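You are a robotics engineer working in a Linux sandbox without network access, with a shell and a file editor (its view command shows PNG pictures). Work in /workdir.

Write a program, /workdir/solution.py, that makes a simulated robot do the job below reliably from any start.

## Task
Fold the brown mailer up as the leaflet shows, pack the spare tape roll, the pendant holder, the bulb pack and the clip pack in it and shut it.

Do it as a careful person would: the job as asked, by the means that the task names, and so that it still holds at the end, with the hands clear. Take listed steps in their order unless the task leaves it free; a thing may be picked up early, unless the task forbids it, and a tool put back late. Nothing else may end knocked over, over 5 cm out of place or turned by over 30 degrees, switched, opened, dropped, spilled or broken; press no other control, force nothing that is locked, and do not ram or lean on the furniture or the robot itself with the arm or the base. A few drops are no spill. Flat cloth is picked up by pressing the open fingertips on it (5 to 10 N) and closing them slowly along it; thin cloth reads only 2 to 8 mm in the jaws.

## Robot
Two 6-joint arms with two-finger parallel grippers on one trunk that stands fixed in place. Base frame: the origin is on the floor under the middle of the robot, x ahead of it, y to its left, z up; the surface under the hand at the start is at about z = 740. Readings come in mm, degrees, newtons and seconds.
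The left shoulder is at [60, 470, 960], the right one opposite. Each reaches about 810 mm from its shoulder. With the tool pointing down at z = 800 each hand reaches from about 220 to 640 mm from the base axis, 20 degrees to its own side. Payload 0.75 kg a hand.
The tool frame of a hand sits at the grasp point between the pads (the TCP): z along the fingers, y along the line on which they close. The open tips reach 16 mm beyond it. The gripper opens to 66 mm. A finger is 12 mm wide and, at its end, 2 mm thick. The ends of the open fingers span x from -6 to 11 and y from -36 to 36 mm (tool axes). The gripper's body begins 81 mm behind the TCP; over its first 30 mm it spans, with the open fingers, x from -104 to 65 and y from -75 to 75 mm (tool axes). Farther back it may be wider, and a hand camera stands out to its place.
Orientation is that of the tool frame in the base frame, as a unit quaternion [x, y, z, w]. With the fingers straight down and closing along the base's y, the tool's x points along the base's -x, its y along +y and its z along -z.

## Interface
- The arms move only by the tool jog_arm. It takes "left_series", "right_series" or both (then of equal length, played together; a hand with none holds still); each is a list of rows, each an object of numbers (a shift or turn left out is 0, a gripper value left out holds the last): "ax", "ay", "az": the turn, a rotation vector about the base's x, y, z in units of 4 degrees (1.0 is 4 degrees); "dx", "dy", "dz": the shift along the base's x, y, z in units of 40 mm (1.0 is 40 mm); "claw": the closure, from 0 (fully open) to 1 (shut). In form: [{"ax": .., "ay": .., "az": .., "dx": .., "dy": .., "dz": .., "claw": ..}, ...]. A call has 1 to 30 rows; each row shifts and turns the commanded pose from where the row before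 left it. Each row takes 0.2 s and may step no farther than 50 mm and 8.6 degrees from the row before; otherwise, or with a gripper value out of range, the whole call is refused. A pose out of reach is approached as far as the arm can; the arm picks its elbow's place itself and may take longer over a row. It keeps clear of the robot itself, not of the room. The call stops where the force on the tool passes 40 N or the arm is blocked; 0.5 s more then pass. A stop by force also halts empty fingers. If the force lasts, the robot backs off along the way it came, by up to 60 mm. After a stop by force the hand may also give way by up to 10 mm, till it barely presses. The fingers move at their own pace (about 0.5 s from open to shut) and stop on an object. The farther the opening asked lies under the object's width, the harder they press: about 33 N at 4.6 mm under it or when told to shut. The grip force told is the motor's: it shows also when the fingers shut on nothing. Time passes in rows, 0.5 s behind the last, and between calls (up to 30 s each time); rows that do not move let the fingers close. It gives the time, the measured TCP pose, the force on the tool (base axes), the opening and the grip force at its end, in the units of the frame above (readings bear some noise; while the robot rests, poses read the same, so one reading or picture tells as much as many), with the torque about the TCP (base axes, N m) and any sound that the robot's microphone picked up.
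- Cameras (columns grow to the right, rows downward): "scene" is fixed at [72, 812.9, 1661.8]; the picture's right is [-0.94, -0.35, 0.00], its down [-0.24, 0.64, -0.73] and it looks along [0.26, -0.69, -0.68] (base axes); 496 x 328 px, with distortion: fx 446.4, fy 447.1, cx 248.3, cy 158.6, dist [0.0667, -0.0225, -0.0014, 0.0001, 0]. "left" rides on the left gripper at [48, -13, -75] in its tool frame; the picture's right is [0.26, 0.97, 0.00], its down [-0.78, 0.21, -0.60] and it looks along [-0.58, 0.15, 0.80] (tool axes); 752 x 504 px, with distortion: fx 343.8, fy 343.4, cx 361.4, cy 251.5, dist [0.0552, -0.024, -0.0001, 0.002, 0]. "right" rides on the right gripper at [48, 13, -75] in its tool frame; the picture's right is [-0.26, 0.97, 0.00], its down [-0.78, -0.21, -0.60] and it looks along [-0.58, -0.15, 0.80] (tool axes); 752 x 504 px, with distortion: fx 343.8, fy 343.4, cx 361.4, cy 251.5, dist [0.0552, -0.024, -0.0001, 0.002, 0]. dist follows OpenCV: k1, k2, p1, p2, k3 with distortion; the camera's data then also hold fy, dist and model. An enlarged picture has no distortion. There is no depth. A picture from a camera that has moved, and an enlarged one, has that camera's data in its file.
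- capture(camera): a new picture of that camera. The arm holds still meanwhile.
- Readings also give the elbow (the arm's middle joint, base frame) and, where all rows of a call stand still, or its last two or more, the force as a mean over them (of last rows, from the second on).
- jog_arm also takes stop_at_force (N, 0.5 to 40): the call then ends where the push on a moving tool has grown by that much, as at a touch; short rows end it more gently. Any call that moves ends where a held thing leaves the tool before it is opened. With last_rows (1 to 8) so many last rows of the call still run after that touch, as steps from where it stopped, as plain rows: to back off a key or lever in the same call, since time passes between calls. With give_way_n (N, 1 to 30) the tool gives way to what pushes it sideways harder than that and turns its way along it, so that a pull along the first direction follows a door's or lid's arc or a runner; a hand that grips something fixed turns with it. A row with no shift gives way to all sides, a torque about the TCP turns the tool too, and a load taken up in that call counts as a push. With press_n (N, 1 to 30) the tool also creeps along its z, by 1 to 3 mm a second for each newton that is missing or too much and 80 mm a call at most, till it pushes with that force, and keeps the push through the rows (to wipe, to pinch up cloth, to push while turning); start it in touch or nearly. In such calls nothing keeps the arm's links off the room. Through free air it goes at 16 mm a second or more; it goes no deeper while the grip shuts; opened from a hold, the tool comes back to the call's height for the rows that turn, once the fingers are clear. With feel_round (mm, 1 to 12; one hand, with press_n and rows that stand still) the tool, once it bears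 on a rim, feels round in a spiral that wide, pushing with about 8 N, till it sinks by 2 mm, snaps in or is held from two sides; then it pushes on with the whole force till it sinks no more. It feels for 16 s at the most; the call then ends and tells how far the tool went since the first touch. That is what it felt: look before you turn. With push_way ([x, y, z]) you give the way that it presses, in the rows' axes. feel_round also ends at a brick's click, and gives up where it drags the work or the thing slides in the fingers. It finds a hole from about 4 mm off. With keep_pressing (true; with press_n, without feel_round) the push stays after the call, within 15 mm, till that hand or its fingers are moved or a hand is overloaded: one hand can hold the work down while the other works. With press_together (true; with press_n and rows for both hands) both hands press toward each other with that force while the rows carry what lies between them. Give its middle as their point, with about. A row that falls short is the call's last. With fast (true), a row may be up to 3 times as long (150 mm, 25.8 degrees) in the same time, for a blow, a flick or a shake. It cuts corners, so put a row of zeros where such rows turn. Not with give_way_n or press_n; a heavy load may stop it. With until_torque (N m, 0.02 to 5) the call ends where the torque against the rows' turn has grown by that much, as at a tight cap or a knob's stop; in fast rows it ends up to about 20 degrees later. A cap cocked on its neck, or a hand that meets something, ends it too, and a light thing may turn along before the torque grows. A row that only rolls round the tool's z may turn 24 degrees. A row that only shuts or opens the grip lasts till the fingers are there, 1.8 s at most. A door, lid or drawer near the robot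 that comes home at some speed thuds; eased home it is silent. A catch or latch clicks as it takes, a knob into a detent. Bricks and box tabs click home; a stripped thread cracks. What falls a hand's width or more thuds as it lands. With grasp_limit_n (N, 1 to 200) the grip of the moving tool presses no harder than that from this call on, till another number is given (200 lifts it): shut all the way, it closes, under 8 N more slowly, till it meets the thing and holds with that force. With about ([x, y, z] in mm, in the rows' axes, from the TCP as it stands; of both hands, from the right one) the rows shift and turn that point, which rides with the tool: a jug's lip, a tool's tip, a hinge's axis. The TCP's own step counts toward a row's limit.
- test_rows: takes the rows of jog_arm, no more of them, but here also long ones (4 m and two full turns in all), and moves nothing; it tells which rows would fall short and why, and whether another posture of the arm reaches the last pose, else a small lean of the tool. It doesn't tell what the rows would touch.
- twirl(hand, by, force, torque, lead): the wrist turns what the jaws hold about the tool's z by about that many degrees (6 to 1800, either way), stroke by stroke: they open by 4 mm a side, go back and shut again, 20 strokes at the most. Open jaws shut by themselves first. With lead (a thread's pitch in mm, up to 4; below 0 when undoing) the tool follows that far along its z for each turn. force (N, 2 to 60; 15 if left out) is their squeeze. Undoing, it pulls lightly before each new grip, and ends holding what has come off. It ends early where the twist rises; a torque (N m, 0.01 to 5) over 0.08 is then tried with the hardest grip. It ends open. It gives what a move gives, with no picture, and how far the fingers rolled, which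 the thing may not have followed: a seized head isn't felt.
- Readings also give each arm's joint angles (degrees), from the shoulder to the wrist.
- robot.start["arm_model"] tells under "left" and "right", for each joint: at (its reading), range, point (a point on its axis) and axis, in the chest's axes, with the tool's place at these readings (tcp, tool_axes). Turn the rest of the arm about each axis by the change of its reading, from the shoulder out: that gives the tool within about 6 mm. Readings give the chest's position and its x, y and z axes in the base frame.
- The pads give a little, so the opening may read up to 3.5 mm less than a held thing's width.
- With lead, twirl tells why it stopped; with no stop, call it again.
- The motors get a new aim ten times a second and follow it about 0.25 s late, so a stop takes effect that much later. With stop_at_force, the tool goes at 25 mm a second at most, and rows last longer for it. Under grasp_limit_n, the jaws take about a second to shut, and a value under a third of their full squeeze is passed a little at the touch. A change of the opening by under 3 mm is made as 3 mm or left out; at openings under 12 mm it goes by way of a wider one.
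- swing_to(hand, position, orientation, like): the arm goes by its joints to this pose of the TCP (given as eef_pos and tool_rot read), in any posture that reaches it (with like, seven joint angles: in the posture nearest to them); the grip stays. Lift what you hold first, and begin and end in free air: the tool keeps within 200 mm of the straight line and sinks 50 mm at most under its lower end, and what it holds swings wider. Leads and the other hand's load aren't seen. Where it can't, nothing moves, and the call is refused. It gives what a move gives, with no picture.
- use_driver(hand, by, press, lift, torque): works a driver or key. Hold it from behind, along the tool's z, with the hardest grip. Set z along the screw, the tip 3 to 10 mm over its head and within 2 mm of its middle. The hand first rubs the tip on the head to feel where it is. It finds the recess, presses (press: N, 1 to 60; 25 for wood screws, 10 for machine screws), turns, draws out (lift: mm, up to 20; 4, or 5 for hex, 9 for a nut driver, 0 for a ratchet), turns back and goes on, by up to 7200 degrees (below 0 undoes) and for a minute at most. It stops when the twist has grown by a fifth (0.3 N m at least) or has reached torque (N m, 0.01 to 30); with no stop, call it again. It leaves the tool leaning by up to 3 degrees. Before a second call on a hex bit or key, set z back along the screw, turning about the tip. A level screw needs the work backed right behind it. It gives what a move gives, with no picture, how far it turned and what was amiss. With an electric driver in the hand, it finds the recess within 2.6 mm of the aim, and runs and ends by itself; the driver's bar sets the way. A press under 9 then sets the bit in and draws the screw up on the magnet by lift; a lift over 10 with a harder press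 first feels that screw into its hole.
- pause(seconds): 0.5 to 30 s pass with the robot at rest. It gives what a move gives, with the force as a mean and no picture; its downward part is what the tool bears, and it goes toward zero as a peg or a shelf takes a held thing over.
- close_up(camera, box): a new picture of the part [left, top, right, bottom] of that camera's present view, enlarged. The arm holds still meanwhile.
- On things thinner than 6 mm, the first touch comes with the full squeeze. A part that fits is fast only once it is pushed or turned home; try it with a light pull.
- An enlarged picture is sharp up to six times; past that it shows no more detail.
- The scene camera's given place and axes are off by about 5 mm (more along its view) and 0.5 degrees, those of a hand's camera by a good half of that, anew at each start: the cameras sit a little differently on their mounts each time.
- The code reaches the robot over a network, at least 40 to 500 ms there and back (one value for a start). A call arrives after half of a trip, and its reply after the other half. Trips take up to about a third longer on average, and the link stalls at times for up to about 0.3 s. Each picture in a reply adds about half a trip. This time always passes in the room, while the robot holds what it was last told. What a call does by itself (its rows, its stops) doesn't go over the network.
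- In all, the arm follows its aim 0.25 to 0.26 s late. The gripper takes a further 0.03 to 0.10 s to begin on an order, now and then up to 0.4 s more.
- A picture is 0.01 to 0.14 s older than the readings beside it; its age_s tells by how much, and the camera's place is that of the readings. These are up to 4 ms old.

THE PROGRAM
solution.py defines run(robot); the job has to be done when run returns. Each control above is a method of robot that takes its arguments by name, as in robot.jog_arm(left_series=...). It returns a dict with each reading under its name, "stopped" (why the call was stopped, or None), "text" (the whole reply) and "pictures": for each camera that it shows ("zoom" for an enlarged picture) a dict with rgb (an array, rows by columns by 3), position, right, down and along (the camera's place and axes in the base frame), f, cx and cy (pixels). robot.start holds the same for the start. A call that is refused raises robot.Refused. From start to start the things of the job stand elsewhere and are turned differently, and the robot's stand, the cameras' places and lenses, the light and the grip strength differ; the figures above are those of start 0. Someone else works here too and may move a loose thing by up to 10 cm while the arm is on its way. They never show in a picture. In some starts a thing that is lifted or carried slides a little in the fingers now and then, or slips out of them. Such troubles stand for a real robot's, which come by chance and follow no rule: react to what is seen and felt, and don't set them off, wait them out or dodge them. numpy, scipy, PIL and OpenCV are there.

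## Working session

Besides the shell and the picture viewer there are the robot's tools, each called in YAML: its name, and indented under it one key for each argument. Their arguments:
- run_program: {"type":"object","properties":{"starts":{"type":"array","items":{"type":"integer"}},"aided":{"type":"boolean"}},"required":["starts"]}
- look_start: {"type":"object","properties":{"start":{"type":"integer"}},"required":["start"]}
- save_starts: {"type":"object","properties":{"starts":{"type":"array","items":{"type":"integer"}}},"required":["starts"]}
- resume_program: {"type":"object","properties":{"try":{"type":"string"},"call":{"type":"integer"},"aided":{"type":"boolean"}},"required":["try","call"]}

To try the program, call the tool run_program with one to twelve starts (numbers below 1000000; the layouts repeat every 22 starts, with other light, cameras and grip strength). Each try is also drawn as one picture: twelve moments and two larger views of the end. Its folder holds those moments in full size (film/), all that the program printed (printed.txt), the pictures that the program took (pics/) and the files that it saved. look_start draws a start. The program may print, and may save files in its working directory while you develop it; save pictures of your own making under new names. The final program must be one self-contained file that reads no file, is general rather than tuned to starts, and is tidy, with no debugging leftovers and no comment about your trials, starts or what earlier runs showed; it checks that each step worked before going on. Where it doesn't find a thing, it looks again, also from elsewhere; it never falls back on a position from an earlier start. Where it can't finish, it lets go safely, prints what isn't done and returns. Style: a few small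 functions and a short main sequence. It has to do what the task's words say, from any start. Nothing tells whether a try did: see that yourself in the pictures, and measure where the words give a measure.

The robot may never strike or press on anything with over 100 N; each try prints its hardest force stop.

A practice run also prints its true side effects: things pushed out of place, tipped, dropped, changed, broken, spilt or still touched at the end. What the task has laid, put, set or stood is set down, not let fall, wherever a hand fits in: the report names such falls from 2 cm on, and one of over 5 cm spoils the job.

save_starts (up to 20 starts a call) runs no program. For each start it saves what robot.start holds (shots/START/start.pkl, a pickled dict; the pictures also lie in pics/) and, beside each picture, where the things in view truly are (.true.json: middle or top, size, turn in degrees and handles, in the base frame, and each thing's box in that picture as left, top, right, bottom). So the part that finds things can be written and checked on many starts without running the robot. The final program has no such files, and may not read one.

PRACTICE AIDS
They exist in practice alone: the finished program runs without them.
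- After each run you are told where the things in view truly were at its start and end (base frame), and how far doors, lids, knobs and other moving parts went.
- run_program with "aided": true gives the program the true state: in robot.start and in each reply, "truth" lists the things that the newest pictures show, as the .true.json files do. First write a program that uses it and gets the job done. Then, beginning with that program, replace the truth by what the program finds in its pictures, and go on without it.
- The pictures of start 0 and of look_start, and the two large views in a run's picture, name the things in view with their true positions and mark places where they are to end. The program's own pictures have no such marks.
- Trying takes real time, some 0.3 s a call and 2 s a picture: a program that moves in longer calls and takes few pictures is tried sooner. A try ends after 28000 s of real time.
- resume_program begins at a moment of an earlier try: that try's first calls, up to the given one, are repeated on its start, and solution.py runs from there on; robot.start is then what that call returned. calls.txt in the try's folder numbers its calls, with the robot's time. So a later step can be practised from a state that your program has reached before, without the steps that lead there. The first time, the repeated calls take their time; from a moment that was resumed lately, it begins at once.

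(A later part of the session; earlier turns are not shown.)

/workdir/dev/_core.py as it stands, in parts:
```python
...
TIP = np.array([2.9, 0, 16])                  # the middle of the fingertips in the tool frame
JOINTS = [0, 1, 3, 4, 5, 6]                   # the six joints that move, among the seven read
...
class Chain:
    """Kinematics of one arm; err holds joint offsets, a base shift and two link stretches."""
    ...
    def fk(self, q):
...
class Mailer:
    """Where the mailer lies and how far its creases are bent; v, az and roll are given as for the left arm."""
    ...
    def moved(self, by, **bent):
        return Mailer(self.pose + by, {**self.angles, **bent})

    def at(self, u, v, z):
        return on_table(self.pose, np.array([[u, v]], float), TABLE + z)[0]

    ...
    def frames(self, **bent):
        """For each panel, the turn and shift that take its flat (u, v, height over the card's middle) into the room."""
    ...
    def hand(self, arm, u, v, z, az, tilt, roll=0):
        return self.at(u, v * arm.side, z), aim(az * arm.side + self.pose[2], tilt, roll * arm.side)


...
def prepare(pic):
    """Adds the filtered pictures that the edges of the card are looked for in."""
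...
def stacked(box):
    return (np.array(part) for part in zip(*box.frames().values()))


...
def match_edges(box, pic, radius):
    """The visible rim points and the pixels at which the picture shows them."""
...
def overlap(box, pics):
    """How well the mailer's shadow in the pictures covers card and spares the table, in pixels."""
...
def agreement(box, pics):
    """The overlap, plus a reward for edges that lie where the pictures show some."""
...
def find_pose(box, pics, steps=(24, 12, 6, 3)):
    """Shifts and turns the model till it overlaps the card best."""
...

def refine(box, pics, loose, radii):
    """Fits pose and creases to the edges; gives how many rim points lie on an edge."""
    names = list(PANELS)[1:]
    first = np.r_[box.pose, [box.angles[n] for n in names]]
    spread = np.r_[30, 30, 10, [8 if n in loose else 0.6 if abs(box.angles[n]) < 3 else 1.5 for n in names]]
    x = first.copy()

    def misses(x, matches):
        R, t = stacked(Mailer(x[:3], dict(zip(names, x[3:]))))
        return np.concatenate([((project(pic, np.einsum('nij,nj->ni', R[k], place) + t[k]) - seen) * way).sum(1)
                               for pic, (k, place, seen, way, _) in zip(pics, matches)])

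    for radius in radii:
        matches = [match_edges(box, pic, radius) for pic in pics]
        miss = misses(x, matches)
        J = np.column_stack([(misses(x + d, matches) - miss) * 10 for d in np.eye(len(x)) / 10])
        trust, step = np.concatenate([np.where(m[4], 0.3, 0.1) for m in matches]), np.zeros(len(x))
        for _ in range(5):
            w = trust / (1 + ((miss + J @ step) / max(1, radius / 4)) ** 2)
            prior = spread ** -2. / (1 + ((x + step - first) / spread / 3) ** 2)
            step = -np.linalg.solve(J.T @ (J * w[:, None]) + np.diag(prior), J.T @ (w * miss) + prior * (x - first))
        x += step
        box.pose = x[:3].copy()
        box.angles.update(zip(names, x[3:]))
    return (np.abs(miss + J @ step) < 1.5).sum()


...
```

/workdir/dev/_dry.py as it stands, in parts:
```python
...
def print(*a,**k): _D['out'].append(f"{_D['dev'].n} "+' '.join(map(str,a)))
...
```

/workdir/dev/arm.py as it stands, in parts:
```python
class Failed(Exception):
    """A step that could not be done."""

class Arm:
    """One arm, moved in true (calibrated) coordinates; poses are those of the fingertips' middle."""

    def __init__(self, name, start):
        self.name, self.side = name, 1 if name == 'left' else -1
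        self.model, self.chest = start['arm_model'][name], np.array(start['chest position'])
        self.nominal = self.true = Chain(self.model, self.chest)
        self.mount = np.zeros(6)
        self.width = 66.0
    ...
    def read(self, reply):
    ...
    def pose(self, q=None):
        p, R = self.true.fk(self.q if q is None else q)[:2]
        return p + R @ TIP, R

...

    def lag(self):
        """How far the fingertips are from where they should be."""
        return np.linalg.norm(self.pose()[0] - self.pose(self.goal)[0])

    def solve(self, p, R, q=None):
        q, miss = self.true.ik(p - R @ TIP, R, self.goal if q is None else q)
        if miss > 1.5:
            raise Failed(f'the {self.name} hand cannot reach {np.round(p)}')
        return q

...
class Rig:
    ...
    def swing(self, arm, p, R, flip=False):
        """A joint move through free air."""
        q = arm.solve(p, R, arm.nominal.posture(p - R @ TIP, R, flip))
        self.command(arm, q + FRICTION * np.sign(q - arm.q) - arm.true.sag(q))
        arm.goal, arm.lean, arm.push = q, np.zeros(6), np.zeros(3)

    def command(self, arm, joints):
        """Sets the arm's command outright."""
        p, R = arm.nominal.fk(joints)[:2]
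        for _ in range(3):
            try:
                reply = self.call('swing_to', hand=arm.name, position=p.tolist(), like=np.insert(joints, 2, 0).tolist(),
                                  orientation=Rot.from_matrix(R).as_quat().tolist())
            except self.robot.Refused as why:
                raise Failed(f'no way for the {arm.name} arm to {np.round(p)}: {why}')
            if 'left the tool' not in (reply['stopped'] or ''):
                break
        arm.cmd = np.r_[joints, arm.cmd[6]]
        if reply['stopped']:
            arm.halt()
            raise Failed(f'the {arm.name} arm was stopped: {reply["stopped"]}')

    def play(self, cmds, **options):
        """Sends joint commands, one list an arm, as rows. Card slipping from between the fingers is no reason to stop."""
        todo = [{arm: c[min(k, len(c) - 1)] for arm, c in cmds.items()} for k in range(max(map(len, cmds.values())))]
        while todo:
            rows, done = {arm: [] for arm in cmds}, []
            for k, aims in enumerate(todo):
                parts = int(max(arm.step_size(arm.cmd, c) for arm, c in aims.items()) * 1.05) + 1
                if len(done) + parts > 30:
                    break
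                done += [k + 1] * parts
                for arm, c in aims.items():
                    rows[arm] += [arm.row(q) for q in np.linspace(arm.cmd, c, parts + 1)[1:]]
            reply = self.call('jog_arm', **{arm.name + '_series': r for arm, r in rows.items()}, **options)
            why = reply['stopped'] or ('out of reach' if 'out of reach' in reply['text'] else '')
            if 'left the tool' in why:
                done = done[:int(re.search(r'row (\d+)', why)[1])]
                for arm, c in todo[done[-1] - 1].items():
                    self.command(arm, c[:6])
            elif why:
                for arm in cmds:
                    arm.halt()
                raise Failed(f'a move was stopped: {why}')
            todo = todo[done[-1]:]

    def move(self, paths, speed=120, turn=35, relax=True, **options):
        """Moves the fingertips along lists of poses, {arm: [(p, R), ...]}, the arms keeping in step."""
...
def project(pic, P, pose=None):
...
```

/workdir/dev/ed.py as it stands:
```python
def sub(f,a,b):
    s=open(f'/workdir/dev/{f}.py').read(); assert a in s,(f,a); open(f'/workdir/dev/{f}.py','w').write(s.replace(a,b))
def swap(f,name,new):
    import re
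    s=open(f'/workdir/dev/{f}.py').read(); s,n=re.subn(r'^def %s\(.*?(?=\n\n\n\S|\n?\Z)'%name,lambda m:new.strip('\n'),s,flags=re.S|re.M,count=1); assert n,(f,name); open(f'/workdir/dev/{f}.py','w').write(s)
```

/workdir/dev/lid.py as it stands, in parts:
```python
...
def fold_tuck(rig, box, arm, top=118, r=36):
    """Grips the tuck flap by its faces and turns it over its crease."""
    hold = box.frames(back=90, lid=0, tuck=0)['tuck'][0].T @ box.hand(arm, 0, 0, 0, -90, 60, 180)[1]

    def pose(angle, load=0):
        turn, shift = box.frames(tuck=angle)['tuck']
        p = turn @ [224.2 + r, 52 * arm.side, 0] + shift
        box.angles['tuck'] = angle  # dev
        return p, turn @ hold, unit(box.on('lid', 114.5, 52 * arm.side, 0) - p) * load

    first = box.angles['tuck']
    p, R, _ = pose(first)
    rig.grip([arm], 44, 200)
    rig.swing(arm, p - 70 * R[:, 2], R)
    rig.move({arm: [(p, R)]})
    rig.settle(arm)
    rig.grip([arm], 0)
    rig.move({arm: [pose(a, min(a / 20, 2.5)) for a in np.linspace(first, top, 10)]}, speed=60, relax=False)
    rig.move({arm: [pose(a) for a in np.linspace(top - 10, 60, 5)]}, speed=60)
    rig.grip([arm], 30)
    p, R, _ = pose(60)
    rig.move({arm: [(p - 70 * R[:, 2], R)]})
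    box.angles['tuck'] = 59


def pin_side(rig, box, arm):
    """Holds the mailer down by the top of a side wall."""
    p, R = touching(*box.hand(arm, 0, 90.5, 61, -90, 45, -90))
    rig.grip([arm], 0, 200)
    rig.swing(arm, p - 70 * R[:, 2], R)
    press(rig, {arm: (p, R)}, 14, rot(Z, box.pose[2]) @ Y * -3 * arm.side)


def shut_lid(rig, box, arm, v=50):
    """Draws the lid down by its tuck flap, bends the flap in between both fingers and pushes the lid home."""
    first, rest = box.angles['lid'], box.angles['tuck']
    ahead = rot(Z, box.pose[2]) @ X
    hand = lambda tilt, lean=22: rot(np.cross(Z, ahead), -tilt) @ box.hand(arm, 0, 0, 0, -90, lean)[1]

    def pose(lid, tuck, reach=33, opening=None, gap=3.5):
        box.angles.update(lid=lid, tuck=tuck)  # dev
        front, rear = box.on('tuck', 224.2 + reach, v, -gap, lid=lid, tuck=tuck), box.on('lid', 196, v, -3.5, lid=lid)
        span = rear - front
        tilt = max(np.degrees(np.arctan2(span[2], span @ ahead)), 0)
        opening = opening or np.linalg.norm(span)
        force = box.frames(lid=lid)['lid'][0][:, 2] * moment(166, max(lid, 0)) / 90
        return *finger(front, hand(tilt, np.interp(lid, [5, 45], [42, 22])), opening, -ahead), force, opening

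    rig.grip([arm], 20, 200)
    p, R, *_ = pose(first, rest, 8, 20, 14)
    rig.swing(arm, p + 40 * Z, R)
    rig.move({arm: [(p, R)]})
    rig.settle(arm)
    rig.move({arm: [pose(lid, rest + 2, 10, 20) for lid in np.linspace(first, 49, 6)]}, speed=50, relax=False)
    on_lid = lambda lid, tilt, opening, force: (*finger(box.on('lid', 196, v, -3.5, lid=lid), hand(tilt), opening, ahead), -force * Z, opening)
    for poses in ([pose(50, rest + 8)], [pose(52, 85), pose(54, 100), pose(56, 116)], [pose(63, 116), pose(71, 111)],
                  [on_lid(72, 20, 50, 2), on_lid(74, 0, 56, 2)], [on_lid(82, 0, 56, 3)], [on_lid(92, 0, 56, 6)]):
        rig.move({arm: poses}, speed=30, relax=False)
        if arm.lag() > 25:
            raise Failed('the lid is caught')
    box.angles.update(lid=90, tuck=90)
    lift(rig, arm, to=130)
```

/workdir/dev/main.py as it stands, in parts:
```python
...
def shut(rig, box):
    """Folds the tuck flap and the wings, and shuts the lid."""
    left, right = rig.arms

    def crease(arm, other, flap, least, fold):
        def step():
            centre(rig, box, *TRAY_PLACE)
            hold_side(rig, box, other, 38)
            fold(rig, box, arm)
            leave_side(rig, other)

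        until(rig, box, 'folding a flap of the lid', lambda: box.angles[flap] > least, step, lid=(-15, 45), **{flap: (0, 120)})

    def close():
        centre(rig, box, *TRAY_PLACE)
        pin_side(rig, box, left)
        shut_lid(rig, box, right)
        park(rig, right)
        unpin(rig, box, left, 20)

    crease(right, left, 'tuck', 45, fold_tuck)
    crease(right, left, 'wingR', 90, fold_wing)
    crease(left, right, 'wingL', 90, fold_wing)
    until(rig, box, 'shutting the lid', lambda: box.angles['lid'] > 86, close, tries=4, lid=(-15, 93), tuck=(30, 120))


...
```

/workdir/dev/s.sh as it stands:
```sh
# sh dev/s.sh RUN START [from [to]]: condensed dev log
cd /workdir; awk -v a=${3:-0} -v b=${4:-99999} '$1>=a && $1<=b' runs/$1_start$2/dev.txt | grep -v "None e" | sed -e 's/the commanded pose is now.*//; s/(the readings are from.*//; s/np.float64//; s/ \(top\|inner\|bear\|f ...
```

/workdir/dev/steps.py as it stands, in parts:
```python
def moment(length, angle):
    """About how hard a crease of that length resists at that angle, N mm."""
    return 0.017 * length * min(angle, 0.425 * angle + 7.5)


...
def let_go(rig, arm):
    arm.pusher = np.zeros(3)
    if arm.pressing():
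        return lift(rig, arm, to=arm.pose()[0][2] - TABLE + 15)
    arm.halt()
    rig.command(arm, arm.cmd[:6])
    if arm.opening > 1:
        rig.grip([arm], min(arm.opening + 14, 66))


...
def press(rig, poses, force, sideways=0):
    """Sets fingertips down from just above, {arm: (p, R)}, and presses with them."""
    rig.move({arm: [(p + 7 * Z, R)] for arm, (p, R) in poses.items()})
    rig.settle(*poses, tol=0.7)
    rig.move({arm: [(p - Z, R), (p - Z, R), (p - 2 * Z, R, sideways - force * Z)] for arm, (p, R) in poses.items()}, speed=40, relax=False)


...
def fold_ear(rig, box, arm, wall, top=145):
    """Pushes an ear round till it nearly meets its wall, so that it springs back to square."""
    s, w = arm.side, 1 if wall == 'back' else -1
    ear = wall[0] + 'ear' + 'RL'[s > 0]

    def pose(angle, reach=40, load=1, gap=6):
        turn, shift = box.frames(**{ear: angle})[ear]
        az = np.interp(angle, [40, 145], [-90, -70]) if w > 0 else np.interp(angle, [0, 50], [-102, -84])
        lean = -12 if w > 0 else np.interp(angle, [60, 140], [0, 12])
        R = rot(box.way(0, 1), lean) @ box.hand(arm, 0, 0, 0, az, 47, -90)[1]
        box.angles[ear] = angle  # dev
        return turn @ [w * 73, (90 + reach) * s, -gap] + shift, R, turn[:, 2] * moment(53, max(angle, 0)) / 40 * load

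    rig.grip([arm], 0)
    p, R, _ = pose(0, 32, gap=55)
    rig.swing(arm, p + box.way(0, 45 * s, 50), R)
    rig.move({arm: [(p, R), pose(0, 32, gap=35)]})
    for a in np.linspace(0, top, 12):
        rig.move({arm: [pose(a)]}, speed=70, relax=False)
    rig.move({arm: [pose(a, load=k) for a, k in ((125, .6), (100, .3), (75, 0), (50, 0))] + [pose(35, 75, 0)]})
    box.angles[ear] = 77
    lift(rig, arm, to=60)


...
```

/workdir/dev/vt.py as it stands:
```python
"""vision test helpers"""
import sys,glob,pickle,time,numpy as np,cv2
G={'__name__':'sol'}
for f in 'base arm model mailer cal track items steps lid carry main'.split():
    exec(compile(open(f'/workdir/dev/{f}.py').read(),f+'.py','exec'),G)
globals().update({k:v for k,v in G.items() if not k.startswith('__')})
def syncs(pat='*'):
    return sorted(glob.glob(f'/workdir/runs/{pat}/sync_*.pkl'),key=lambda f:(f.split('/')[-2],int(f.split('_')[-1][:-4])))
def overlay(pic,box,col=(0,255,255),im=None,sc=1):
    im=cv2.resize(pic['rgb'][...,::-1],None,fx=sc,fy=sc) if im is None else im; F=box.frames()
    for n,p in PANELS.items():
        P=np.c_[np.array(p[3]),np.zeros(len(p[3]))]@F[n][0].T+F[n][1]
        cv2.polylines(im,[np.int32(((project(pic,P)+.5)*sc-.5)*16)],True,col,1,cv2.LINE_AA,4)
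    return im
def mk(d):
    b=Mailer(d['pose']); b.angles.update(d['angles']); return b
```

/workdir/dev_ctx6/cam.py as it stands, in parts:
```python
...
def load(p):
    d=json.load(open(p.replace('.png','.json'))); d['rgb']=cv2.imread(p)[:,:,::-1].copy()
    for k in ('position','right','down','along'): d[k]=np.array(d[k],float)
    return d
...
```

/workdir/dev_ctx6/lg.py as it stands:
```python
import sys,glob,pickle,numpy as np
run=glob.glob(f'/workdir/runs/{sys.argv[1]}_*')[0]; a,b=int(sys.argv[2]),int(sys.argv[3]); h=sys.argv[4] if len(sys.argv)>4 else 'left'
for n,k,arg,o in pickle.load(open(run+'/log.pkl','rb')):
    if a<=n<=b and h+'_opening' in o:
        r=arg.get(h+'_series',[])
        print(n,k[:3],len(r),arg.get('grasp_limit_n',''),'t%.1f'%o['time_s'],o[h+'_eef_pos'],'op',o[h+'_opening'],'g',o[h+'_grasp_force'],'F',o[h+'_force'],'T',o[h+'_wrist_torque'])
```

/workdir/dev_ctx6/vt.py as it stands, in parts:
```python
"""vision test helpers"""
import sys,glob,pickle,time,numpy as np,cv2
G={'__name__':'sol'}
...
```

```bash
cd /workdir; for r in 065:1 065:2 065:3 065:4 065:5 065:9 065:10 066:1 066:7 066:11 066:12 066:14 066:15 066:16; do echo -n "$r "; grep -E "fold_ears|square_walls" runs/${r%:*}_start${r#*:}/dev.txt | grep -v '!' | sed -e 's/.*e \[[^]]*\]//' | tr '\n' '|' | cut -c1-330; echo; done
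```

```text
065:1 
065:2  front=81 back=83 bearL=78 fearL=88 innerR=0(9)| front=79 back=83 innerR=1(9) bearR=81 fearR=89| front=90 back=92 innerR=1(9)|

065:3  front=86 back=86 bearL=80 fearL=84 innerR=3(10)| front=78 back=84 innerR=3(10) bearR=79 fearR=88| front=83(91) back=92 innerR=3(10)| front=91 back=92 innerR=3(10)|

065:4  front=81 back=86 bearL=79 fearL=88| front=79 back=85 bearR=81 fearR=90| front=91 back=92 fearL=84|

065:5  front=87 back=83 bearL=83 fearL=84 innerR=-0(7)| front=79 back=82 innerR=-0(8) bearR=80 fearR=87| front=85(90) back=92 innerR=-0(8)| front=92 back=92 innerR=-0(8)|

065:9  front=87 back=84 bearL=85 fearL=84 innerR=3(8)| front=79 back=82 innerR=3(8) bearR=83 fearR=91| front=85(91) back=92 innerR=3(8)| front=84(92) back=92 innerR=3(8)|

065:10  front=81 back=84 bearL=80 fearL=90 innerR=0(8)| front=78 back=84 innerR=0(8) bearR=82 fearR=91| front=82(88) back=92 innerR=1(8)| front=92 back=92 innerR=1(8)|

066:1  front=80 back=85 innerL=5(10) bearL=80 fearL=86 innerR=0(8)| front=78 back=85 innerL=4(10) innerR=1(9) bearR=76 fearR=88| front=81(88) back=91 innerL=4(10) fearL=86(81) innerR=1(9)| front=92 back=92 innerL=4(10) fearL=82 innerR=1(9)|

066:7  front=83 back=83 bearL=84 fearL=88 innerR=-1(9)| front=79 back=83 innerR=-0(10) bearR=81 fearR=92| front=90 back=92 innerR=-0(10)|

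066:11  front=81 back=86 bearL=80 fearL=85 innerR=3(8) bearR=-49(-45)| front=80 back=84 innerL=5(11) innerR=3(8) bearR=77 fearR=90| front=83(91) back=92 innerR=3(8)| front=92 back=93 innerR=3(8)|

066:12  front=81 back=84 bearL=81 fearL=88 innerR=2(8)| front=78 back=84 innerL=6(10) innerR=3(8) bearR=77 fearR=88| front=82(90) back=92 innerL=6(10) fearL=87(81) innerR=3(8)| front=92 back=92 innerL=6(10)|

066:14  front=82 back=86 bearL=86? fearL=88| front=79 back=83 bearR=80 fearR=93| front=87(89) back=92 fearL=87(80)| front=92 back=92|

066:15  front=83 back=85 bearL=79 fearL=87 innerR=1(9)| front=79 back=83 innerR=1(9) bearR=83 fearR=88| front=84(90) back=92 innerL=6(10) fearL=86(82) innerR=1(9)| front=83(92) back=92 innerL=5(10) innerR=1(9)|

066:16  front=82 back=86 bearL=79 fearL=91 innerR=0(9)| front=78 back=85 innerR=0(9) bearR=81 fearR=92| front=82(92) back=92 innerR=1(9)| front=92 back=92 fearL=85 innerR=1(9)|
```

```bash
cd /workdir; python3 dev/lg.py 066 6 536 550 l back bearL outerL wingL lid; python3 dev/lg.py 066 7 480 520 l back bearL outerL wingL lid | grep scoop; python3 dev/lg.py 066 7 480 560 l back outerL topL innerL | grep -E "roll_side|latch"
```

```text
540 scoop_side:982 jog 1 [328,432,261] lag [-2,2,1] op 35.7 F [2,-1,-1] M[384,-1]-3t0 back=90 bearL=78 lid=0 
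541 scoop_side:984 swi 0 [389,213,86] lag [59,-217,-174] op 35.7 F [2,0,2] M[384,-1]-3t0 back=90 lid=0 
542 scoop_side:986 jog 5 [391,212,21] lag [0,-1,1] op 35.7 F [0,0,-1] M[384,-1]-3t0 back=90 outerL=0 lid=0 
543 scoop_side:987 jog 3 [390,213,21] lag [0,0,1] op 35.7 F [-1,0,-1] M[384,-1]-3t0 back=90 outerL=0 lid=0 
544 scoop_side:986 jog 3 [390,213,17] lag [0,0,1] op 35.7 F [0,0,-2] M[384,-1]-3t0 back=90 outerL=0 lid=0 
545 scoop_side:988 jog 23 [383,86,107] lag [1,-1,1] op 35.9 F [-2,7,4] M[384,-1]-3t0 back=71 outerL=80 wingL=78 
546 scoop_side:989 jog 10 [391,217,75] lag [1,-1,-1] op 35.7 F [2,-1,-1] M[384,-1]-3t0 back=76 outerL=32 
547 lift:769 jog 5 [391,217,108] lag [0,-1,-2] op 35.7 F [4,0,-1] M[384,-1]-3t0 back=76 lid=0 
548 watch:795 jog 1 [391,217,109] lag [1,0,-1] op 65.6 F [2,-1,-1] M[384,-1]-3t0 back=76 lid=0 
549 watch:796 swi 0 [320,169,252] lag [-70,-48,142] op 65.6 F [0,0,-3] M[384,-1]-3t0 back=76 bearL=78 lid=0 
```

```bash
cd /workdir; cat dev/vt.py; grep square_walls runs/066_start16/dev.txt | cut -c1-100; grep square_walls runs/066_start15/dev.txt | cut -c1-100
```

```text
"""vision test helpers"""
import sys,glob,pickle,time,numpy as np,cv2
G={'__name__':'sol'}
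for f in 'base arm model mailer cal track items steps lid carry main'.split():
    exec(compile(open(f'/workdir/dev/{f}.py').read(),f+'.py','exec'),G)
globals().update({k:v for k,v in G.items() if not k.startswith('__')})
def syncs(pat='*'):
    return sorted(glob.glob(f'/workdir/runs/{pat}/sync_*.pkl'),key=lambda f:(f.split('/')[-2],int(f.split('_')[-1][:-4])))
def overlay(pic,box,col=(0,255,255),im=None,sc=1):
    im=cv2.resize(pic['rgb'][...,::-1],None,fx=sc,fy=sc) if im is None else im; F=box.frames()
    for n,p in PANELS.items():
        P=np.c_[np.array(p[3]),np.zeros(len(p[3]))]@F[n][0].T+F[n][1]
        cv2.polylines(im,[np.int32(((project(pic,P)+.5)*sc-.5)*16)],True,col,1,cv2.LINE_AA,4)
    return im
def mk(d):
    b=Mailer(d['pose']); b.angles.update(d['angles']); return b
527 square_walls 2 709 [394   4   3] e [-3.  -0.9  0.1] front=82(92) back=92 innerR=1(9)
551 square_walls 2 872 [393   4   3] e [-3.4 -0.7 -0.1] front=92 back=92 fearL=85 innerR=1(9)
509 square_walls 2 654 [385   6  -2] e [-5.4  0.8  0.3] front=84(90) back=92 innerL=6(10) fearL=86(8
533 square_walls 2 668 [384   5  -2] e [-5.2  0.9  0.3] front=83(92) back=92 innerL=5(10) innerR=1(9
```

```bash
cd /workdir; cat > /tmp/t1.py <<'E'
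import sys; sys.path.insert(0,'/workdir/dev')
from vt import *
ims=[]
for f in ('runs/066_start16/sync_527.pkl','runs/066_start15/sync_533.pkl'):
    d=pickle.load(open('/workdir/'+f,'rb')); pics=[prepare(p) for p in d['pics']]; b=Mailer(*d['est'])
    print([(a,int(overlap(b.moved(0,front=a),pics)/100),int((agreement(b.moved(0,front=a),pics)-overlap(b.moved(0,front=a),pics))/10)) for a in range(76,100,2)])
    for p in pics:
        im=overlay(p,b,sc=2); c=project(p,b.at(-56,0,40))*2; x,y=int(c[0]),int(c[1]); im=cv2.copyMakeBorder(im,400,400,400,400,0)
        ims.append(im[y+400-330:y+400+330,x+400-200:x+400+200])
cv2.imwrite('/workdir/v/a.png',np.hstack(ims))
E
python3 /tmp/t1.py
```

```text
[(76, 1089, 587), (78, 1096, 716), (80, 1100, 783), (82, 1101, 810), (84, 1101, 823), (86, 1101, 879), (88, 1101, 984), (90, 1101, 1063), (92, 1101, 1094), (94, 1101, 970), (96, 1101, 886), (98, 1101, 846)]
[(76, 1034, 309), (78, 1041, 336), (80, 1049, 369), (82, 1055, 477), (84, 1056, 562), (86, 1056, 565), (88, 1056, 608), (90, 1056, 695), (92, 1056, 734), (94, 1056, 677), (96, 1056, 636), (98, 1056, 582)]
```

View /workdir/v/a.png

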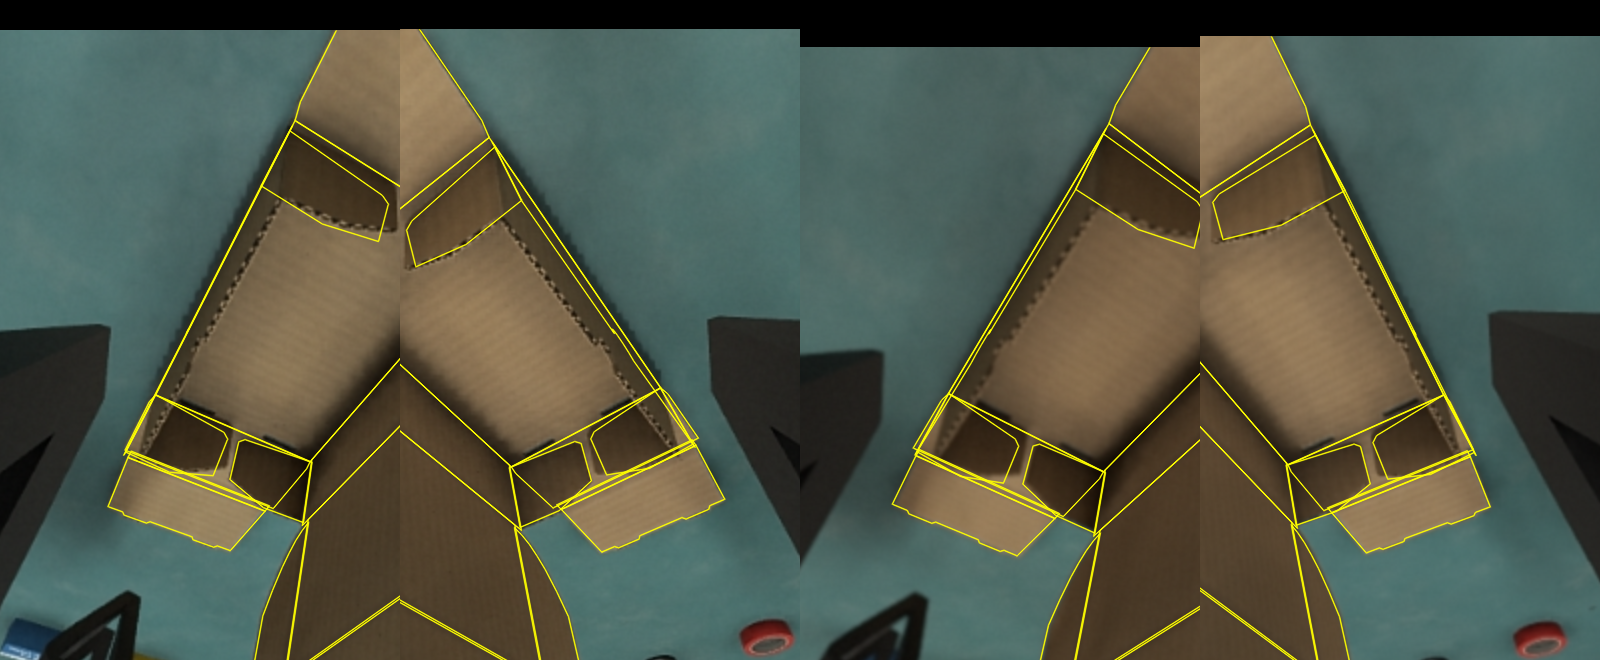

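```bash
cd /workdir; cat > /tmp/t1.py <<'E'
import sys; sys.path.insert(0,'/workdir/dev')
from vt import *
_r=G['refine']
def r(box,pics,loose,radii):
    a=box.angles['front']; out=[]
    n=_r(box,pics,loose,radii); print(radii,round(a),'->',round(box.angles['front']),n); return n
G['refine']=r
for f in ('runs/066_start16/sync_527.pkl','runs/066_start15/sync_533.pkl'):
    d=pickle.load(open('/workdir/'+f,'rb')); pics=[prepare(p) for p in d['pics']]; b=Mailer(*d['before'])
    G['track'](b,pics,**d['ranges'])
    b.angles['front']=91
    for p in pics:
        k,place,seen,way,outer=match_edges(b,p,8); R,t=stacked(b); m=((project(p,np.einsum('nij,nj->ni',R[k],place)+t[k])-seen)*way).sum(1)
        s=k==1; print(np.round(np.c_[place[s,:2],m[s]][::6]).astype(int).tolist())
E
python3 /tmp/t1.py
```

```text
(8, 5) 78 -> 81 683
(8, 5, 4) 90 -> 82 696
(8, 5, 4) 90 -> 82 696
(4, 3, 3) 82 -> 82 709
[[-56, 88, 0], [-56, -18, 0], [-56, -58, 0], [-56, -88, 0]]
[[-64, 91, 0], [-56, 68, 1], [-56, 38, 1], [-56, 8, 1], [-56, -23, 1], [-56, -53, 1], [-56, -83, 1]]
(8, 5) 84 -> 84 620
(8, 5, 4) 93 -> 83 652
(8, 5, 4) 93 -> 85 622
(4, 3, 3) 85 -> 83 668
[[-56, 88, 2]]
[[-78, 91, -3], [-56, 83, 0], [-56, 53, 0], [-56, 23, 0], [-56, -8, 0], [-56, -38, 0], [-56, -68, 0]]
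```

```bash
cd /workdir; nproc; cat > dev/bench.py <<'E'
"""bench.py 'run glob' variant...: tracker errors on saved syncs; variants are files that redefine things"""
import sys,os; os.environ['OMP_NUM_THREADS']=os.environ['OPENBLAS_NUM_THREADS']='1'; sys.path.insert(0,'/workdir/dev')
from vt import *
from multiprocessing import Pool
cv2.setNumThreads(1)
for v in sys.argv[2:]: exec(open(v).read(),G)
def one(f):
    d=pickle.load(open(f,'rb'))
    if not d['ranges'] or not d['seen']: return []
    b=Mailer(*d['before']); G['track'](b,[prepare(p) for p in d['pics']],**d['ranges'])
    return [(k.rstrip('LR'),b.angles[k]-d['seen'][k],f[14:-4].replace('_start','/').replace('/sync_',':'),d['seen'][k]) for k in d['ranges'] if k in d['seen']]
with Pool() as P: E=sum(P.map(one,syncs(sys.argv[1]),2),[])
for k in sorted({e[0] for e in E}):
    e=[x for x in E if x[0]==k]; a=np.abs([x[1] for x in e]); w=sorted(e,key=lambda x:-abs(x[1]))[:3]
    print(k,len(a),f'med {np.median(a):.1f} >4: {(a>4).sum()} >8: {(a>8).sum()}',*[f'{x[2]}({x[3]:.0f}{x[1]:+.0f})' for x in w])
E
cat > /tmp/v1.py <<'E'
def track(box, pics, **ranges):
    find_pose(box, pics)
    refine(box, pics, (), (8, 5))
    for radii in ((8, 5, 4), (8, 5, 4), (3,)) if ranges else ():
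        for name, (low, high) in ranges.items():
            angles = np.arange(low, high + 1, 1.5 if name in ('back', 'lid') else 3)
            box.angles[name] = angles[np.argmax([agreement(box.moved(0, **{name: a}), pics) - abs(a - box.angles[name]) for a in angles])]
        if len(radii)>1: find_pose(box, pics, (6, 3))
        refine(box, pics, ranges, radii)
    return refine(box, pics, ranges, (3, 3) if ranges else (4,3,3))
E
time python3 dev/bench.py '066*'; time python3 dev/bench.py '066*' /tmp/v1.py
```

```text
2
back 69 med 0.5 >4: 0 >8: 0 066/6:478(82-1) 066/6:634(90-1) 066/6:601(83-1)
bear 55 med 0.7 >4: 0 >8: 0 066/6:197(11-2) 066/11:330(10+2) 066/11:368(-10-2)
fear 56 med 0.7 >4: 1 >8: 0 066/16:341(-1+6) 066/11:441(11+3) 066/6:478(90-3)
front 69 med 0.7 >4: 7 >8: 4 066/16:527(92-9) 066/15:533(92-9) 066/11:662(91-8)
inner 73 med 6.3 >4: 47 >8: 24 066/15:666(22+46) 066/15:638(22+43) 066/6:723(62+38)
lid 32 med 0.8 >4: 3 >8: 3 066/14:971(91-108) 066/14:962(91-108) 066/14:953(91-97)
outer 22 med 0.5 >4: 0 >8: 0 066/6:601(52-3) 066/6:723(52-3) 066/11:733(90-3)
top 56 med 5.5 >4: 33 >8: 24 066/15:666(58-42) 066/15:638(58-39) 066/6:723(56-35)
tuck 20 med 2.4 >4: 6 >8: 3 066/14:962(88-61) 066/14:953(88-59) 066/14:971(88-58)
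wing 12 med 1.9 >4: 2 >8: 0 066/12:885(98+6) 066/1:936(96+4) 066/12:911(97+2)
back 69 med 0.4 >4: 0 >8: 0 066/6:478(82-1) 066/6:634(90-1) 066/6:425(83-1)
bear 55 med 0.7 >4: 0 >8: 0 066/6:197(11-2) 066/11:330(10+2) 066/12:263(-45-2)
fear 56 med 0.7 >4: 1 >8: 0 066/16:341(-1+6) 066/11:441(11+3) 066/6:478(90-3)
front 69 med 0.6 >4: 0 >8: 0 066/6:690(89-2) 066/1:612(88-2) 066/1:581(88-2)
inner 73 med 6.2 >4: 47 >8: 24 066/15:666(22+46) 066/15:638(22+43) 066/6:723(62+34)
lid 32 med 0.9 >4: 3 >8: 3 066/14:971(91-107) 066/14:962(91-106) 066/14:953(91-95)
outer 22 med 0.5 >4: 0 >8: 0 066/6:723(52-3) 066/6:601(52-3) 066/11:733(90-3)
top 56 med 6.5 >4: 35 >8: 25 066/15:666(58-42) 066/15:638(58-39) 066/6:723(56-30)
tuck 20 med 2.6 >4: 5 >8: 3 066/14:962(88-60) 066/14:971(88-58) 066/14:953(88-58)
wing 12 med 1.7 >4: 1 >8: 0 066/12:885(98+6) 066/1:936(96+4) 066/12:911(97+2)
real	2m1.320s
user	3m59.130s
sys	0m0.971s

real	2m37.399s
user	5m11.497s
sys	0m0.656s
```

```bash
cd /workdir; python3 - <<'E'
import sys; sys.path.insert(0,'dev')
from ed import *
swap('track','track','''
def track(box, pics, **ranges):
    """Updates the model from pictures; the creases named may be anywhere in their ranges."""
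    guesses = [box.moved(0, **dict(zip(ranges, ends))) for ends in ((), *zip(*ranges.values()))]
    for guess in guesses:
        find_pose(guess, pics)
    best = max(guesses, key=lambda guess: overlap(guess, pics) + 1500 * (guess is guesses[0]))
    box.pose, box.angles = best.pose, best.angles
    refine(box, pics, (), (8, 5))
    for radii in ((8, 5, 4), (8, 5, 4), (3,)) if ranges else ():
        find_angles(box, pics, ranges)
        if radii[0] > 3:
            find_pose(box, pics, (6, 3))
        refine(box, pics, ranges, radii)
    return refine(box, pics, ranges, (3, 3))
''')
sub('track','def refine(','''def find_angles(box, pics, ranges):
    """Tries each crease through its range."""
    for name, (low, high) in ranges.items():
        score = lambda a: agreement(box.moved(0, **{name: a}), pics) - abs(a - box.angles[name])
        box.angles[name] = max(np.arange(low, high + 1, 1.5 if name in ('back', 'lid') else 3), key=score)


def refine(''')
E
time python3 dev/bench.py '06[56]*'; sh dev/s.sh 066 14 900 1000 | sed 's/e \[[^]]*\]//'
```

```text
back 123 med 0.4 >4: 0 >8: 0 066/6:478(82-1) 066/6:634(90-1) 066/6:425(83-1)
bear 104 med 0.7 >4: 0 >8: 0 065/8:325(-13-2) 066/6:197(11-2) 065/9:217(10-2)
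fear 105 med 0.8 >4: 2 >8: 0 066/16:341(-1+6) 065/8:433(-1+5) 065/4:364(-1-4)
front 123 med 0.7 >4: 0 >8: 0 065/10:730(91-3) 066/6:690(89-2) 066/1:612(88-2)
inner 115 med 5.5 >4: 67 >8: 25 066/15:666(22+46) 066/15:638(22+43) 066/6:723(62+34)
lid 77 med 0.9 >4: 10 >8: 9 066/14:962(91-106) 066/14:953(91-101) 066/14:971(91-101)
outer 36 med 0.4 >4: 0 >8: 0 066/6:723(52-3) 066/6:601(52-3) 066/11:733(90-3)
top 84 med 3.4 >4: 39 >8: 27 066/15:666(58-42) 066/15:638(58-39) 066/6:723(56-30)
tuck 51 med 2.7 >4: 19 >8: 10 066/14:962(88-60) 066/14:953(88-58) 066/14:971(88-58)
wing 26 med 1.7 >4: 1 >8: 0 066/12:885(98+6) 066/1:936(96+4) 065/4:875(96+3)
920 crease 2 1019 [383 -10 3]  lid=1 wingL=99
953 shut 2 79 [342 190 -25]  back=85(91) lid=-5(91) tuck=30(88) wingR=99(89)
962 shut 2 40 [340 172 11]  back=85(91) lid=-17(91) tuck=28(88) wingR=99(89)
971 shut 2 28 [408 164 34]  back=85(91) lid=-17(91) tuck=30(88) wingR=99(89)
971 Not done: the mailer cannot be made out.
real	5m2.022s
user	9m55.729s
sys	0m1.535s
```

```bash
cd /workdir; cat > /tmp/t1.py <<'E'
import sys; sys.path.insert(0,'/workdir/dev')
from vt import *
ims=[]
for f in syncs('06[56]*'):
    d=pickle.load(open(f,'rb'))
    if 'lid' in d['ranges'] and d['ranges']['lid'][1]>60:
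        pics=[prepare(p) for p in d['pics']]; b=Mailer(*d['before']); n=G['track'](b,pics,**d['ranges'])
        print(f[14:],n,np.round(d['pose']),np.round(b.pose-d['pose']),[(k,round(b.angles[k]),round(d['seen'].get(k,-99))) for k in d['ranges']])
        if '14/sync_953' in f: cv2.imwrite('/workdir/v/a.png',np.hstack([overlay(p,b) for p in pics]))
E
python3 /tmp/t1.py
```

```text
065_start10/sync_978.pkl 802 [383.  -7.   3.] [0. 3. 0.] [('lid', 25, 24), ('tuck', 73, 73)]
065_start10/sync_1011.pkl 696 [382.  -7.   3.] [0. 3. 0.] [('lid', 81, 81), ('tuck', 90, 97)]
065_start10/sync_1041.pkl 689 [382.  -8.   3.] [0. 2. 0.] [('lid', 81, 82), ('tuck', 90, 97)]
065_start10/sync_1073.pkl 686 [382.  -8.   3.] [-0.  3.  1.] [('lid', 82, 82), ('tuck', 89, 96)]
065_start2/sync_1034.pkl 822 [379.  -4.   4.] [ 1. -1. -0.] [('lid', 24, 24), ('tuck', 73, 73)]
065_start2/sync_1065.pkl 823 [378.  -4.   5.] [ 1. -1. -0.] [('lid', 92, 91), ('tuck', 84, 88)]
065_start3/sync_927.pkl 841 [384.  -5.   1.] [-4.  3.  1.] [('lid', 24, 24), ('tuck', 73, 74)]
065_start3/sync_960.pkl 881 [381.   1.   0.] [-4.  3.  1.] [('lid', 22, 23), ('tuck', 78, 78)]
065_start3/sync_993.pkl 694 [381.   0.  -0.] [-4.  3.  1.] [('lid', 88, 82), ('tuck', 87, 96)]
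065_start3/sync_1026.pkl 785 [381.   0.  -0.] [-4.  3.  1.] [('lid', 88, 87), ('tuck', 87, 92)]
065_start4/sync_934.pkl 41 [335. 483.   2.] [  44. -325.    2.] [('lid', -4, 18), ('tuck', 29, 74)]
065_start4/sync_943.pkl 135 [336. 483.   2.] [  45. -323.   17.] [('lid', -16, 19), ('tuck', 30, 74)]
065_start4/sync_952.pkl 195 [337. 483.   2.] [ 58. -56.  71.] [('lid', -9, 19), ('tuck', 30, 74)]
065_start5/sync_944.pkl 823 [376.   0.   3.] [ 5. -3. -0.] [('lid', 23, 24), ('tuck', 73, 73)]
065_start5/sync_977.pkl 697 [376.   0.   3.] [ 6. -3. -0.] [('lid', 82, 82), ('tuck', 90, 97)]
065_start5/sync_1010.pkl 685 [375.   0.   3.] [ 5. -3. -0.] [('lid', 82, 82), ('tuck', 90, 96)]
065_start5/sync_1040.pkl 787 [375.   0.   3.] [ 5. -3. -0.] [('lid', 93, 91), ('tuck', 86, 88)]
065_start8/sync_988.pkl 834 [381.  -1.   2.] [ 2. -2. -0.] [('lid', 24, 25), ('tuck', 72, 72)]
065_start8/sync_1021.pkl 885 [381.  -1.   2.] [ 2. -2. -0.] [('lid', 21, 21), ('tuck', 73, 74)]
065_start8/sync_1052.pkl 786 [380.  -1.   2.] [ 2. -2. -0.] [('lid', 28, 27), ('tuck', 79, 80)]
065_start8/sync_1085.pkl 791 [379.  -1.   3.] [ 2. -2. -1.] [('lid', 92, 91), ('tuck', 89, 89)]
065_start9/sync_894.pkl 16 [268. 518.  22.] [ 480. -632.  -14.] [('lid', 67, 21), ('tuck', 37, 74)]
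065_start9/sync_903.pkl 130 [268. 518.  22.] [ 483. -624.  -31.] [('lid', -2, 21), ('tuck', 30, 74)]
065_start9/sync_912.pkl 59 [268. 518.  22.] [ 486. -632.  -36.] [('lid', 93, 21), ('tuck', 31, 74)]
066_start1/sync_993.pkl 801 [387.  -6.   3.] [-4.  2.  0.] [('lid', 94, 91), ('tuck', 82, 88)]
066_start11/sync_1145.pkl 626 [381.  -5.   1.] [ 3. -0. -0.] [('lid', 47, 46), ('tuck', 44, 46)]
066_start11/sync_1177.pkl 608 [380.  -6.   1.] [ 3. -0. -0.] [('lid', 50, 49), ('tuck', 44, 46)]
066_start11/sync_1210.pkl 617 [380.  -7.   2.] [ 3. -1. -0.] [('lid', 51, 51), ('tuck', 42, 45)]
066_start11/sync_1242.pkl 617 [379.  -8.   2.] [ 3. -1. -0.] [('lid', 52, 52), ('tuck', 44, 45)]
066_start12/sync_943.pkl 633 [385.  -3.   3.] [-0.  4.  0.] [('lid', 49, 48), ('tuck', 46, 46)]
066_start12/sync_974.pkl 626 [385.  -3.   3.] [-0.  4.  0.] [('lid', 51, 50), ('tuck', 45, 46)]
066_start12/sync_1005.pkl 609 [385.  -4.   3.] [-0.  3.  0.] [('lid', 52, 52), ('tuck', 44, 46)]
066_start12/sync_1037.pkl 586 [385.  -4.   3.] [-1.  3.  0.] [('lid', 53, 52), ('tuck', 45, 46)]
066_start14/sync_953.pkl 50 [336. 462.   2.] [  -1. -328.   15.] [('lid', -10, 91), ('tuck', 30, 88)]
066_start14/sync_962.pkl 33 [336. 476.   3.] [   3. -303.    7.] [('lid', -15, 91), ('tuck', 28, 88)]
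066_start14/sync_971.pkl 49 [337. 476.   3.] [   9. -276.    1.] [('lid', -10, 91), ('tuck', 30, 88)]
066_start16/sync_1023.pkl 850 [383.  -3.   3.] [-3. -1. -0.] [('lid', 93, 92), ('tuck', 84, 88)]
066_start7/sync_969.pkl 813 [387.  -3.   3.] [-6. -1. -0.] [('lid', 93, 92), ('tuck', 85, 88)]
```

View /workdir/v/a.png

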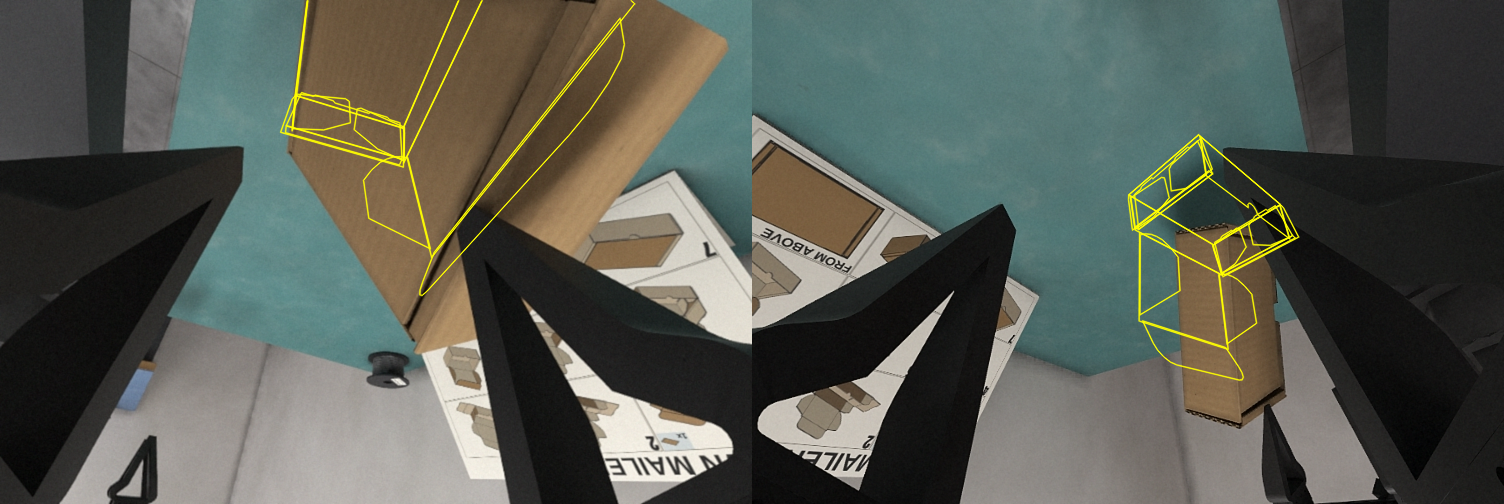

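```bash
cd /workdir; python3 - <<'E'
import sys; sys.path.insert(0,'dev')
from ed import *
swap('track','track','''
def track(box, pics, **ranges):
    """Updates the model from pictures; the creases named may be anywhere in their ranges."""
    find_pose(box, pics)
    refine(box, pics, (), (8, 5))
    if ranges:
        for _ in range(2):
            find_angles(box, pics, ranges)
            find_pose(box, pics, (6, 3))
            refine(box, pics, ranges, (8, 5, 4))
        find_angles(box, pics, ranges)
    return refine(box, pics, ranges, (3, 3, 3))
''')
# A
sub('lid',"""        force = box.frames(lid=lid)['lid'][0][:, 2] * moment(166, max(lid, 0)) / 90
""","""        panels = box.frames(lid=lid, tuck=tuck)
        force = panels['lid'][0][:, 2] * moment(166, max(lid, 0)) / 90 + panels['tuck'][0][:, 2] * (tuck - rest) / 33
""")
sub('lid','arm.lag() > 25','arm.lag() > 21')
# B
sub('lid','box.hand(arm, 0, 90.5, 61, -90, 45, -90)','box.hand(arm, 0, 88.5, 62, -90, 66, -90)')
sub('lid','rig.swing(arm, p - 70 * R[:, 2], R)\n    press(','rig.swing(arm, p - 50 * R[:, 2] + 40 * Z, R)\n    press(')
sub('main',"box.angles['lid'] > 86","box.angles['lid'] > 89.5")
# C
sub('arm',"""                for arm, c in todo[done[-1] - 1].items():
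                    self.command(arm, c[:6])
""","""                for arm, c in todo[done[-1] - 1].items():
                    self.resume(arm, c[:6])
""")
sub('arm','''    def play(self''','''    def resume(self, arm, joints):
        """Takes a move up again after a stop, which has set the command to the measured pose."""
        try:
            self.command(arm, joints)
        except Unreachable:
            arm.cmd = np.r_[arm.q, arm.cmd[6]]

    def play(self''')
sub('arm',"raise Failed(f'no way for","raise Unreachable(f'no way for")
sub('arm',"raise Failed(f'the {self.name} hand cannot reach","raise Unreachable(f'the {self.name} hand cannot reach")
sub('arm','''class Arm:''','''class Unreachable(Failed):
    """A move that was not even begun."""


class Arm:''')
sub('steps',"    rig.command(arm, arm.cmd[:6])\n    if arm.opening","    rig.resume(arm, arm.cmd[:6])\n    if arm.opening")
# D
sub('steps',"""        turn, shift = box.frames(**{ear: angle})[ear]
        az =""","""        turn, shift = box.frames(**{wall: min(box.angles[wall], 90), ear: angle})[ear]
        shift = shift + Z * np.interp(angle, [5, 60], [-3, 3])
        az =""")
sub('steps',"""        rig.move({arm: [pose(a)]}, speed=70, relax=False)
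    rig.move({arm: [pose(a, load=k)""","""        rig.move({arm: [pose(a)]}, speed=70, relax=False)
        if a > 20:
            arm.follows(18, 'the ear is caught')
    rig.move({arm: [pose(a, load=k)""")
sub('arm','''    def lag(self):
        """How far the fingertips are from where they should be."""
        return np.linalg.norm(self.pose()[0] - self.pose(self.goal)[0])
''','''    def follows(self, within, trouble):
        """Makes sure that the fingertips are about where they should be."""
        if np.linalg.norm(self.pose()[0] - self.pose(self.goal)[0]) > within:
            raise Failed(trouble)
''')
sub('lid',"""        if arm.lag() > 21:
            raise Failed('the lid is caught')
""","""        arm.follows(21, 'the lid is caught')
""")
E
cat > /tmp/t2.py <<'E'
import sys; sys.path.insert(0,'/workdir/dev')
from vt import *
import os
for fn,lines in (('fold_ear',None),('roll_side',None)):
  for run in sorted(glob.glob('/workdir/runs/06[56]_start*')):
    try: ck=sorted(glob.glob(run+'/ck_*.pkl'),key=os.path.getmtime)[-1]
    except: continue
    A=pickle.load(open(ck,'rb'))[4]; ch={}
    for h,a in zip(('left','right'),A): ch[h]=Chain.__new__(Chain); ch[h].__dict__.update(a['true'])
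    out=[]; last=-9
    for n,k,arg,o in pickle.load(open(run+'/log.pkl','rb')):
        if k=='jog_arm' and any(w.startswith(fn) for w in o['where'][-2:]) and o['where'][-1].startswith('move'):
            h='left' if 'left_series' in arg else 'right'; p,R=ch[h].fk(np.array(o[h+'_joint angles'])[JOINTS])[:2]; l=np.linalg.norm(p+R@TIP-o['goal'][h][0])
            if n-last>3: out.append([])
            out[-1].append(int(l)); last=n
    print(run[14:],[max(x[3:-1] or [0]) for x in out] if fn=='fold_ear' else out)
E
python3 /tmp/t2.py
```

```text
065_start1 []
065_start10 [5, 6, 5, 8]
065_start2 [5, 8, 3, 8]
065_start3 [12, 8, 6, 8]
065_start4 [4, 7, 3, 11]
065_start5 [9, 9, 6, 7]
065_start8 [5, 8, 5, 7]
065_start9 [5, 10, 6, 7]
066_start1 [5, 9, 5, 7]
066_start11 [5, 9, 4, 9]
066_start12 [5, 9, 5, 8]
066_start14 [13, 8, 6, 7]
066_start15 [4, 9, 6, 6]
066_start16 [5, 8, 5, 8]
066_start6 [34, 9, 6, 8]
066_start7 [8, 9, 4, 7]
065_start1 []
065_start10 [[0, 1, 6, 1, 0], [1, 2, 4, 2]]
065_start2 [[0, 2, 5, 2, 0], [1, 1, 5, 2]]
065_start3 [[0, 1, 3, 0], [0, 1, 2, 2]]
065_start4 [[0, 0, 7, 1], [0, 0, 5, 1]]
065_start5 [[2, 0, 4, 1, 1], [0, 0, 4, 1, 2]]
065_start8 [[1, 1, 6, 1, 1], [1, 1, 3, 1]]
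065_start9 [[1, 0, 3, 2], [0, 1, 5, 1]]
066_start1 [[0, 1, 4, 0], [2, 17, 32, 44], [1, 18, 3, 1], [2, 1, 5, 2]]
066_start11 [[0, 2, 3, 2], [1, 0, 4, 2, 1]]
066_start12 [[1, 2, 4, 1, 1], [0, 1, 5, 2]]
066_start14 [[0, 2, 5, 1], [2, 2, 6, 2]]
066_start15 [[1, 1, 5, 2], [2, 16, 31, 43], [0, 17, 31, 41], [1, 17, 29, 41]]
066_start16 [[0, 0, 5, 1], [1, 1, 5, 1]]
066_start6 [[0, 0, 6, 1], [1, 16, 32, 45], [1, 1, 3, 3], [1, 18, 28, 37]]
066_start7 [[0, 2, 5, 0], [1, 0, 4, 2]]
```

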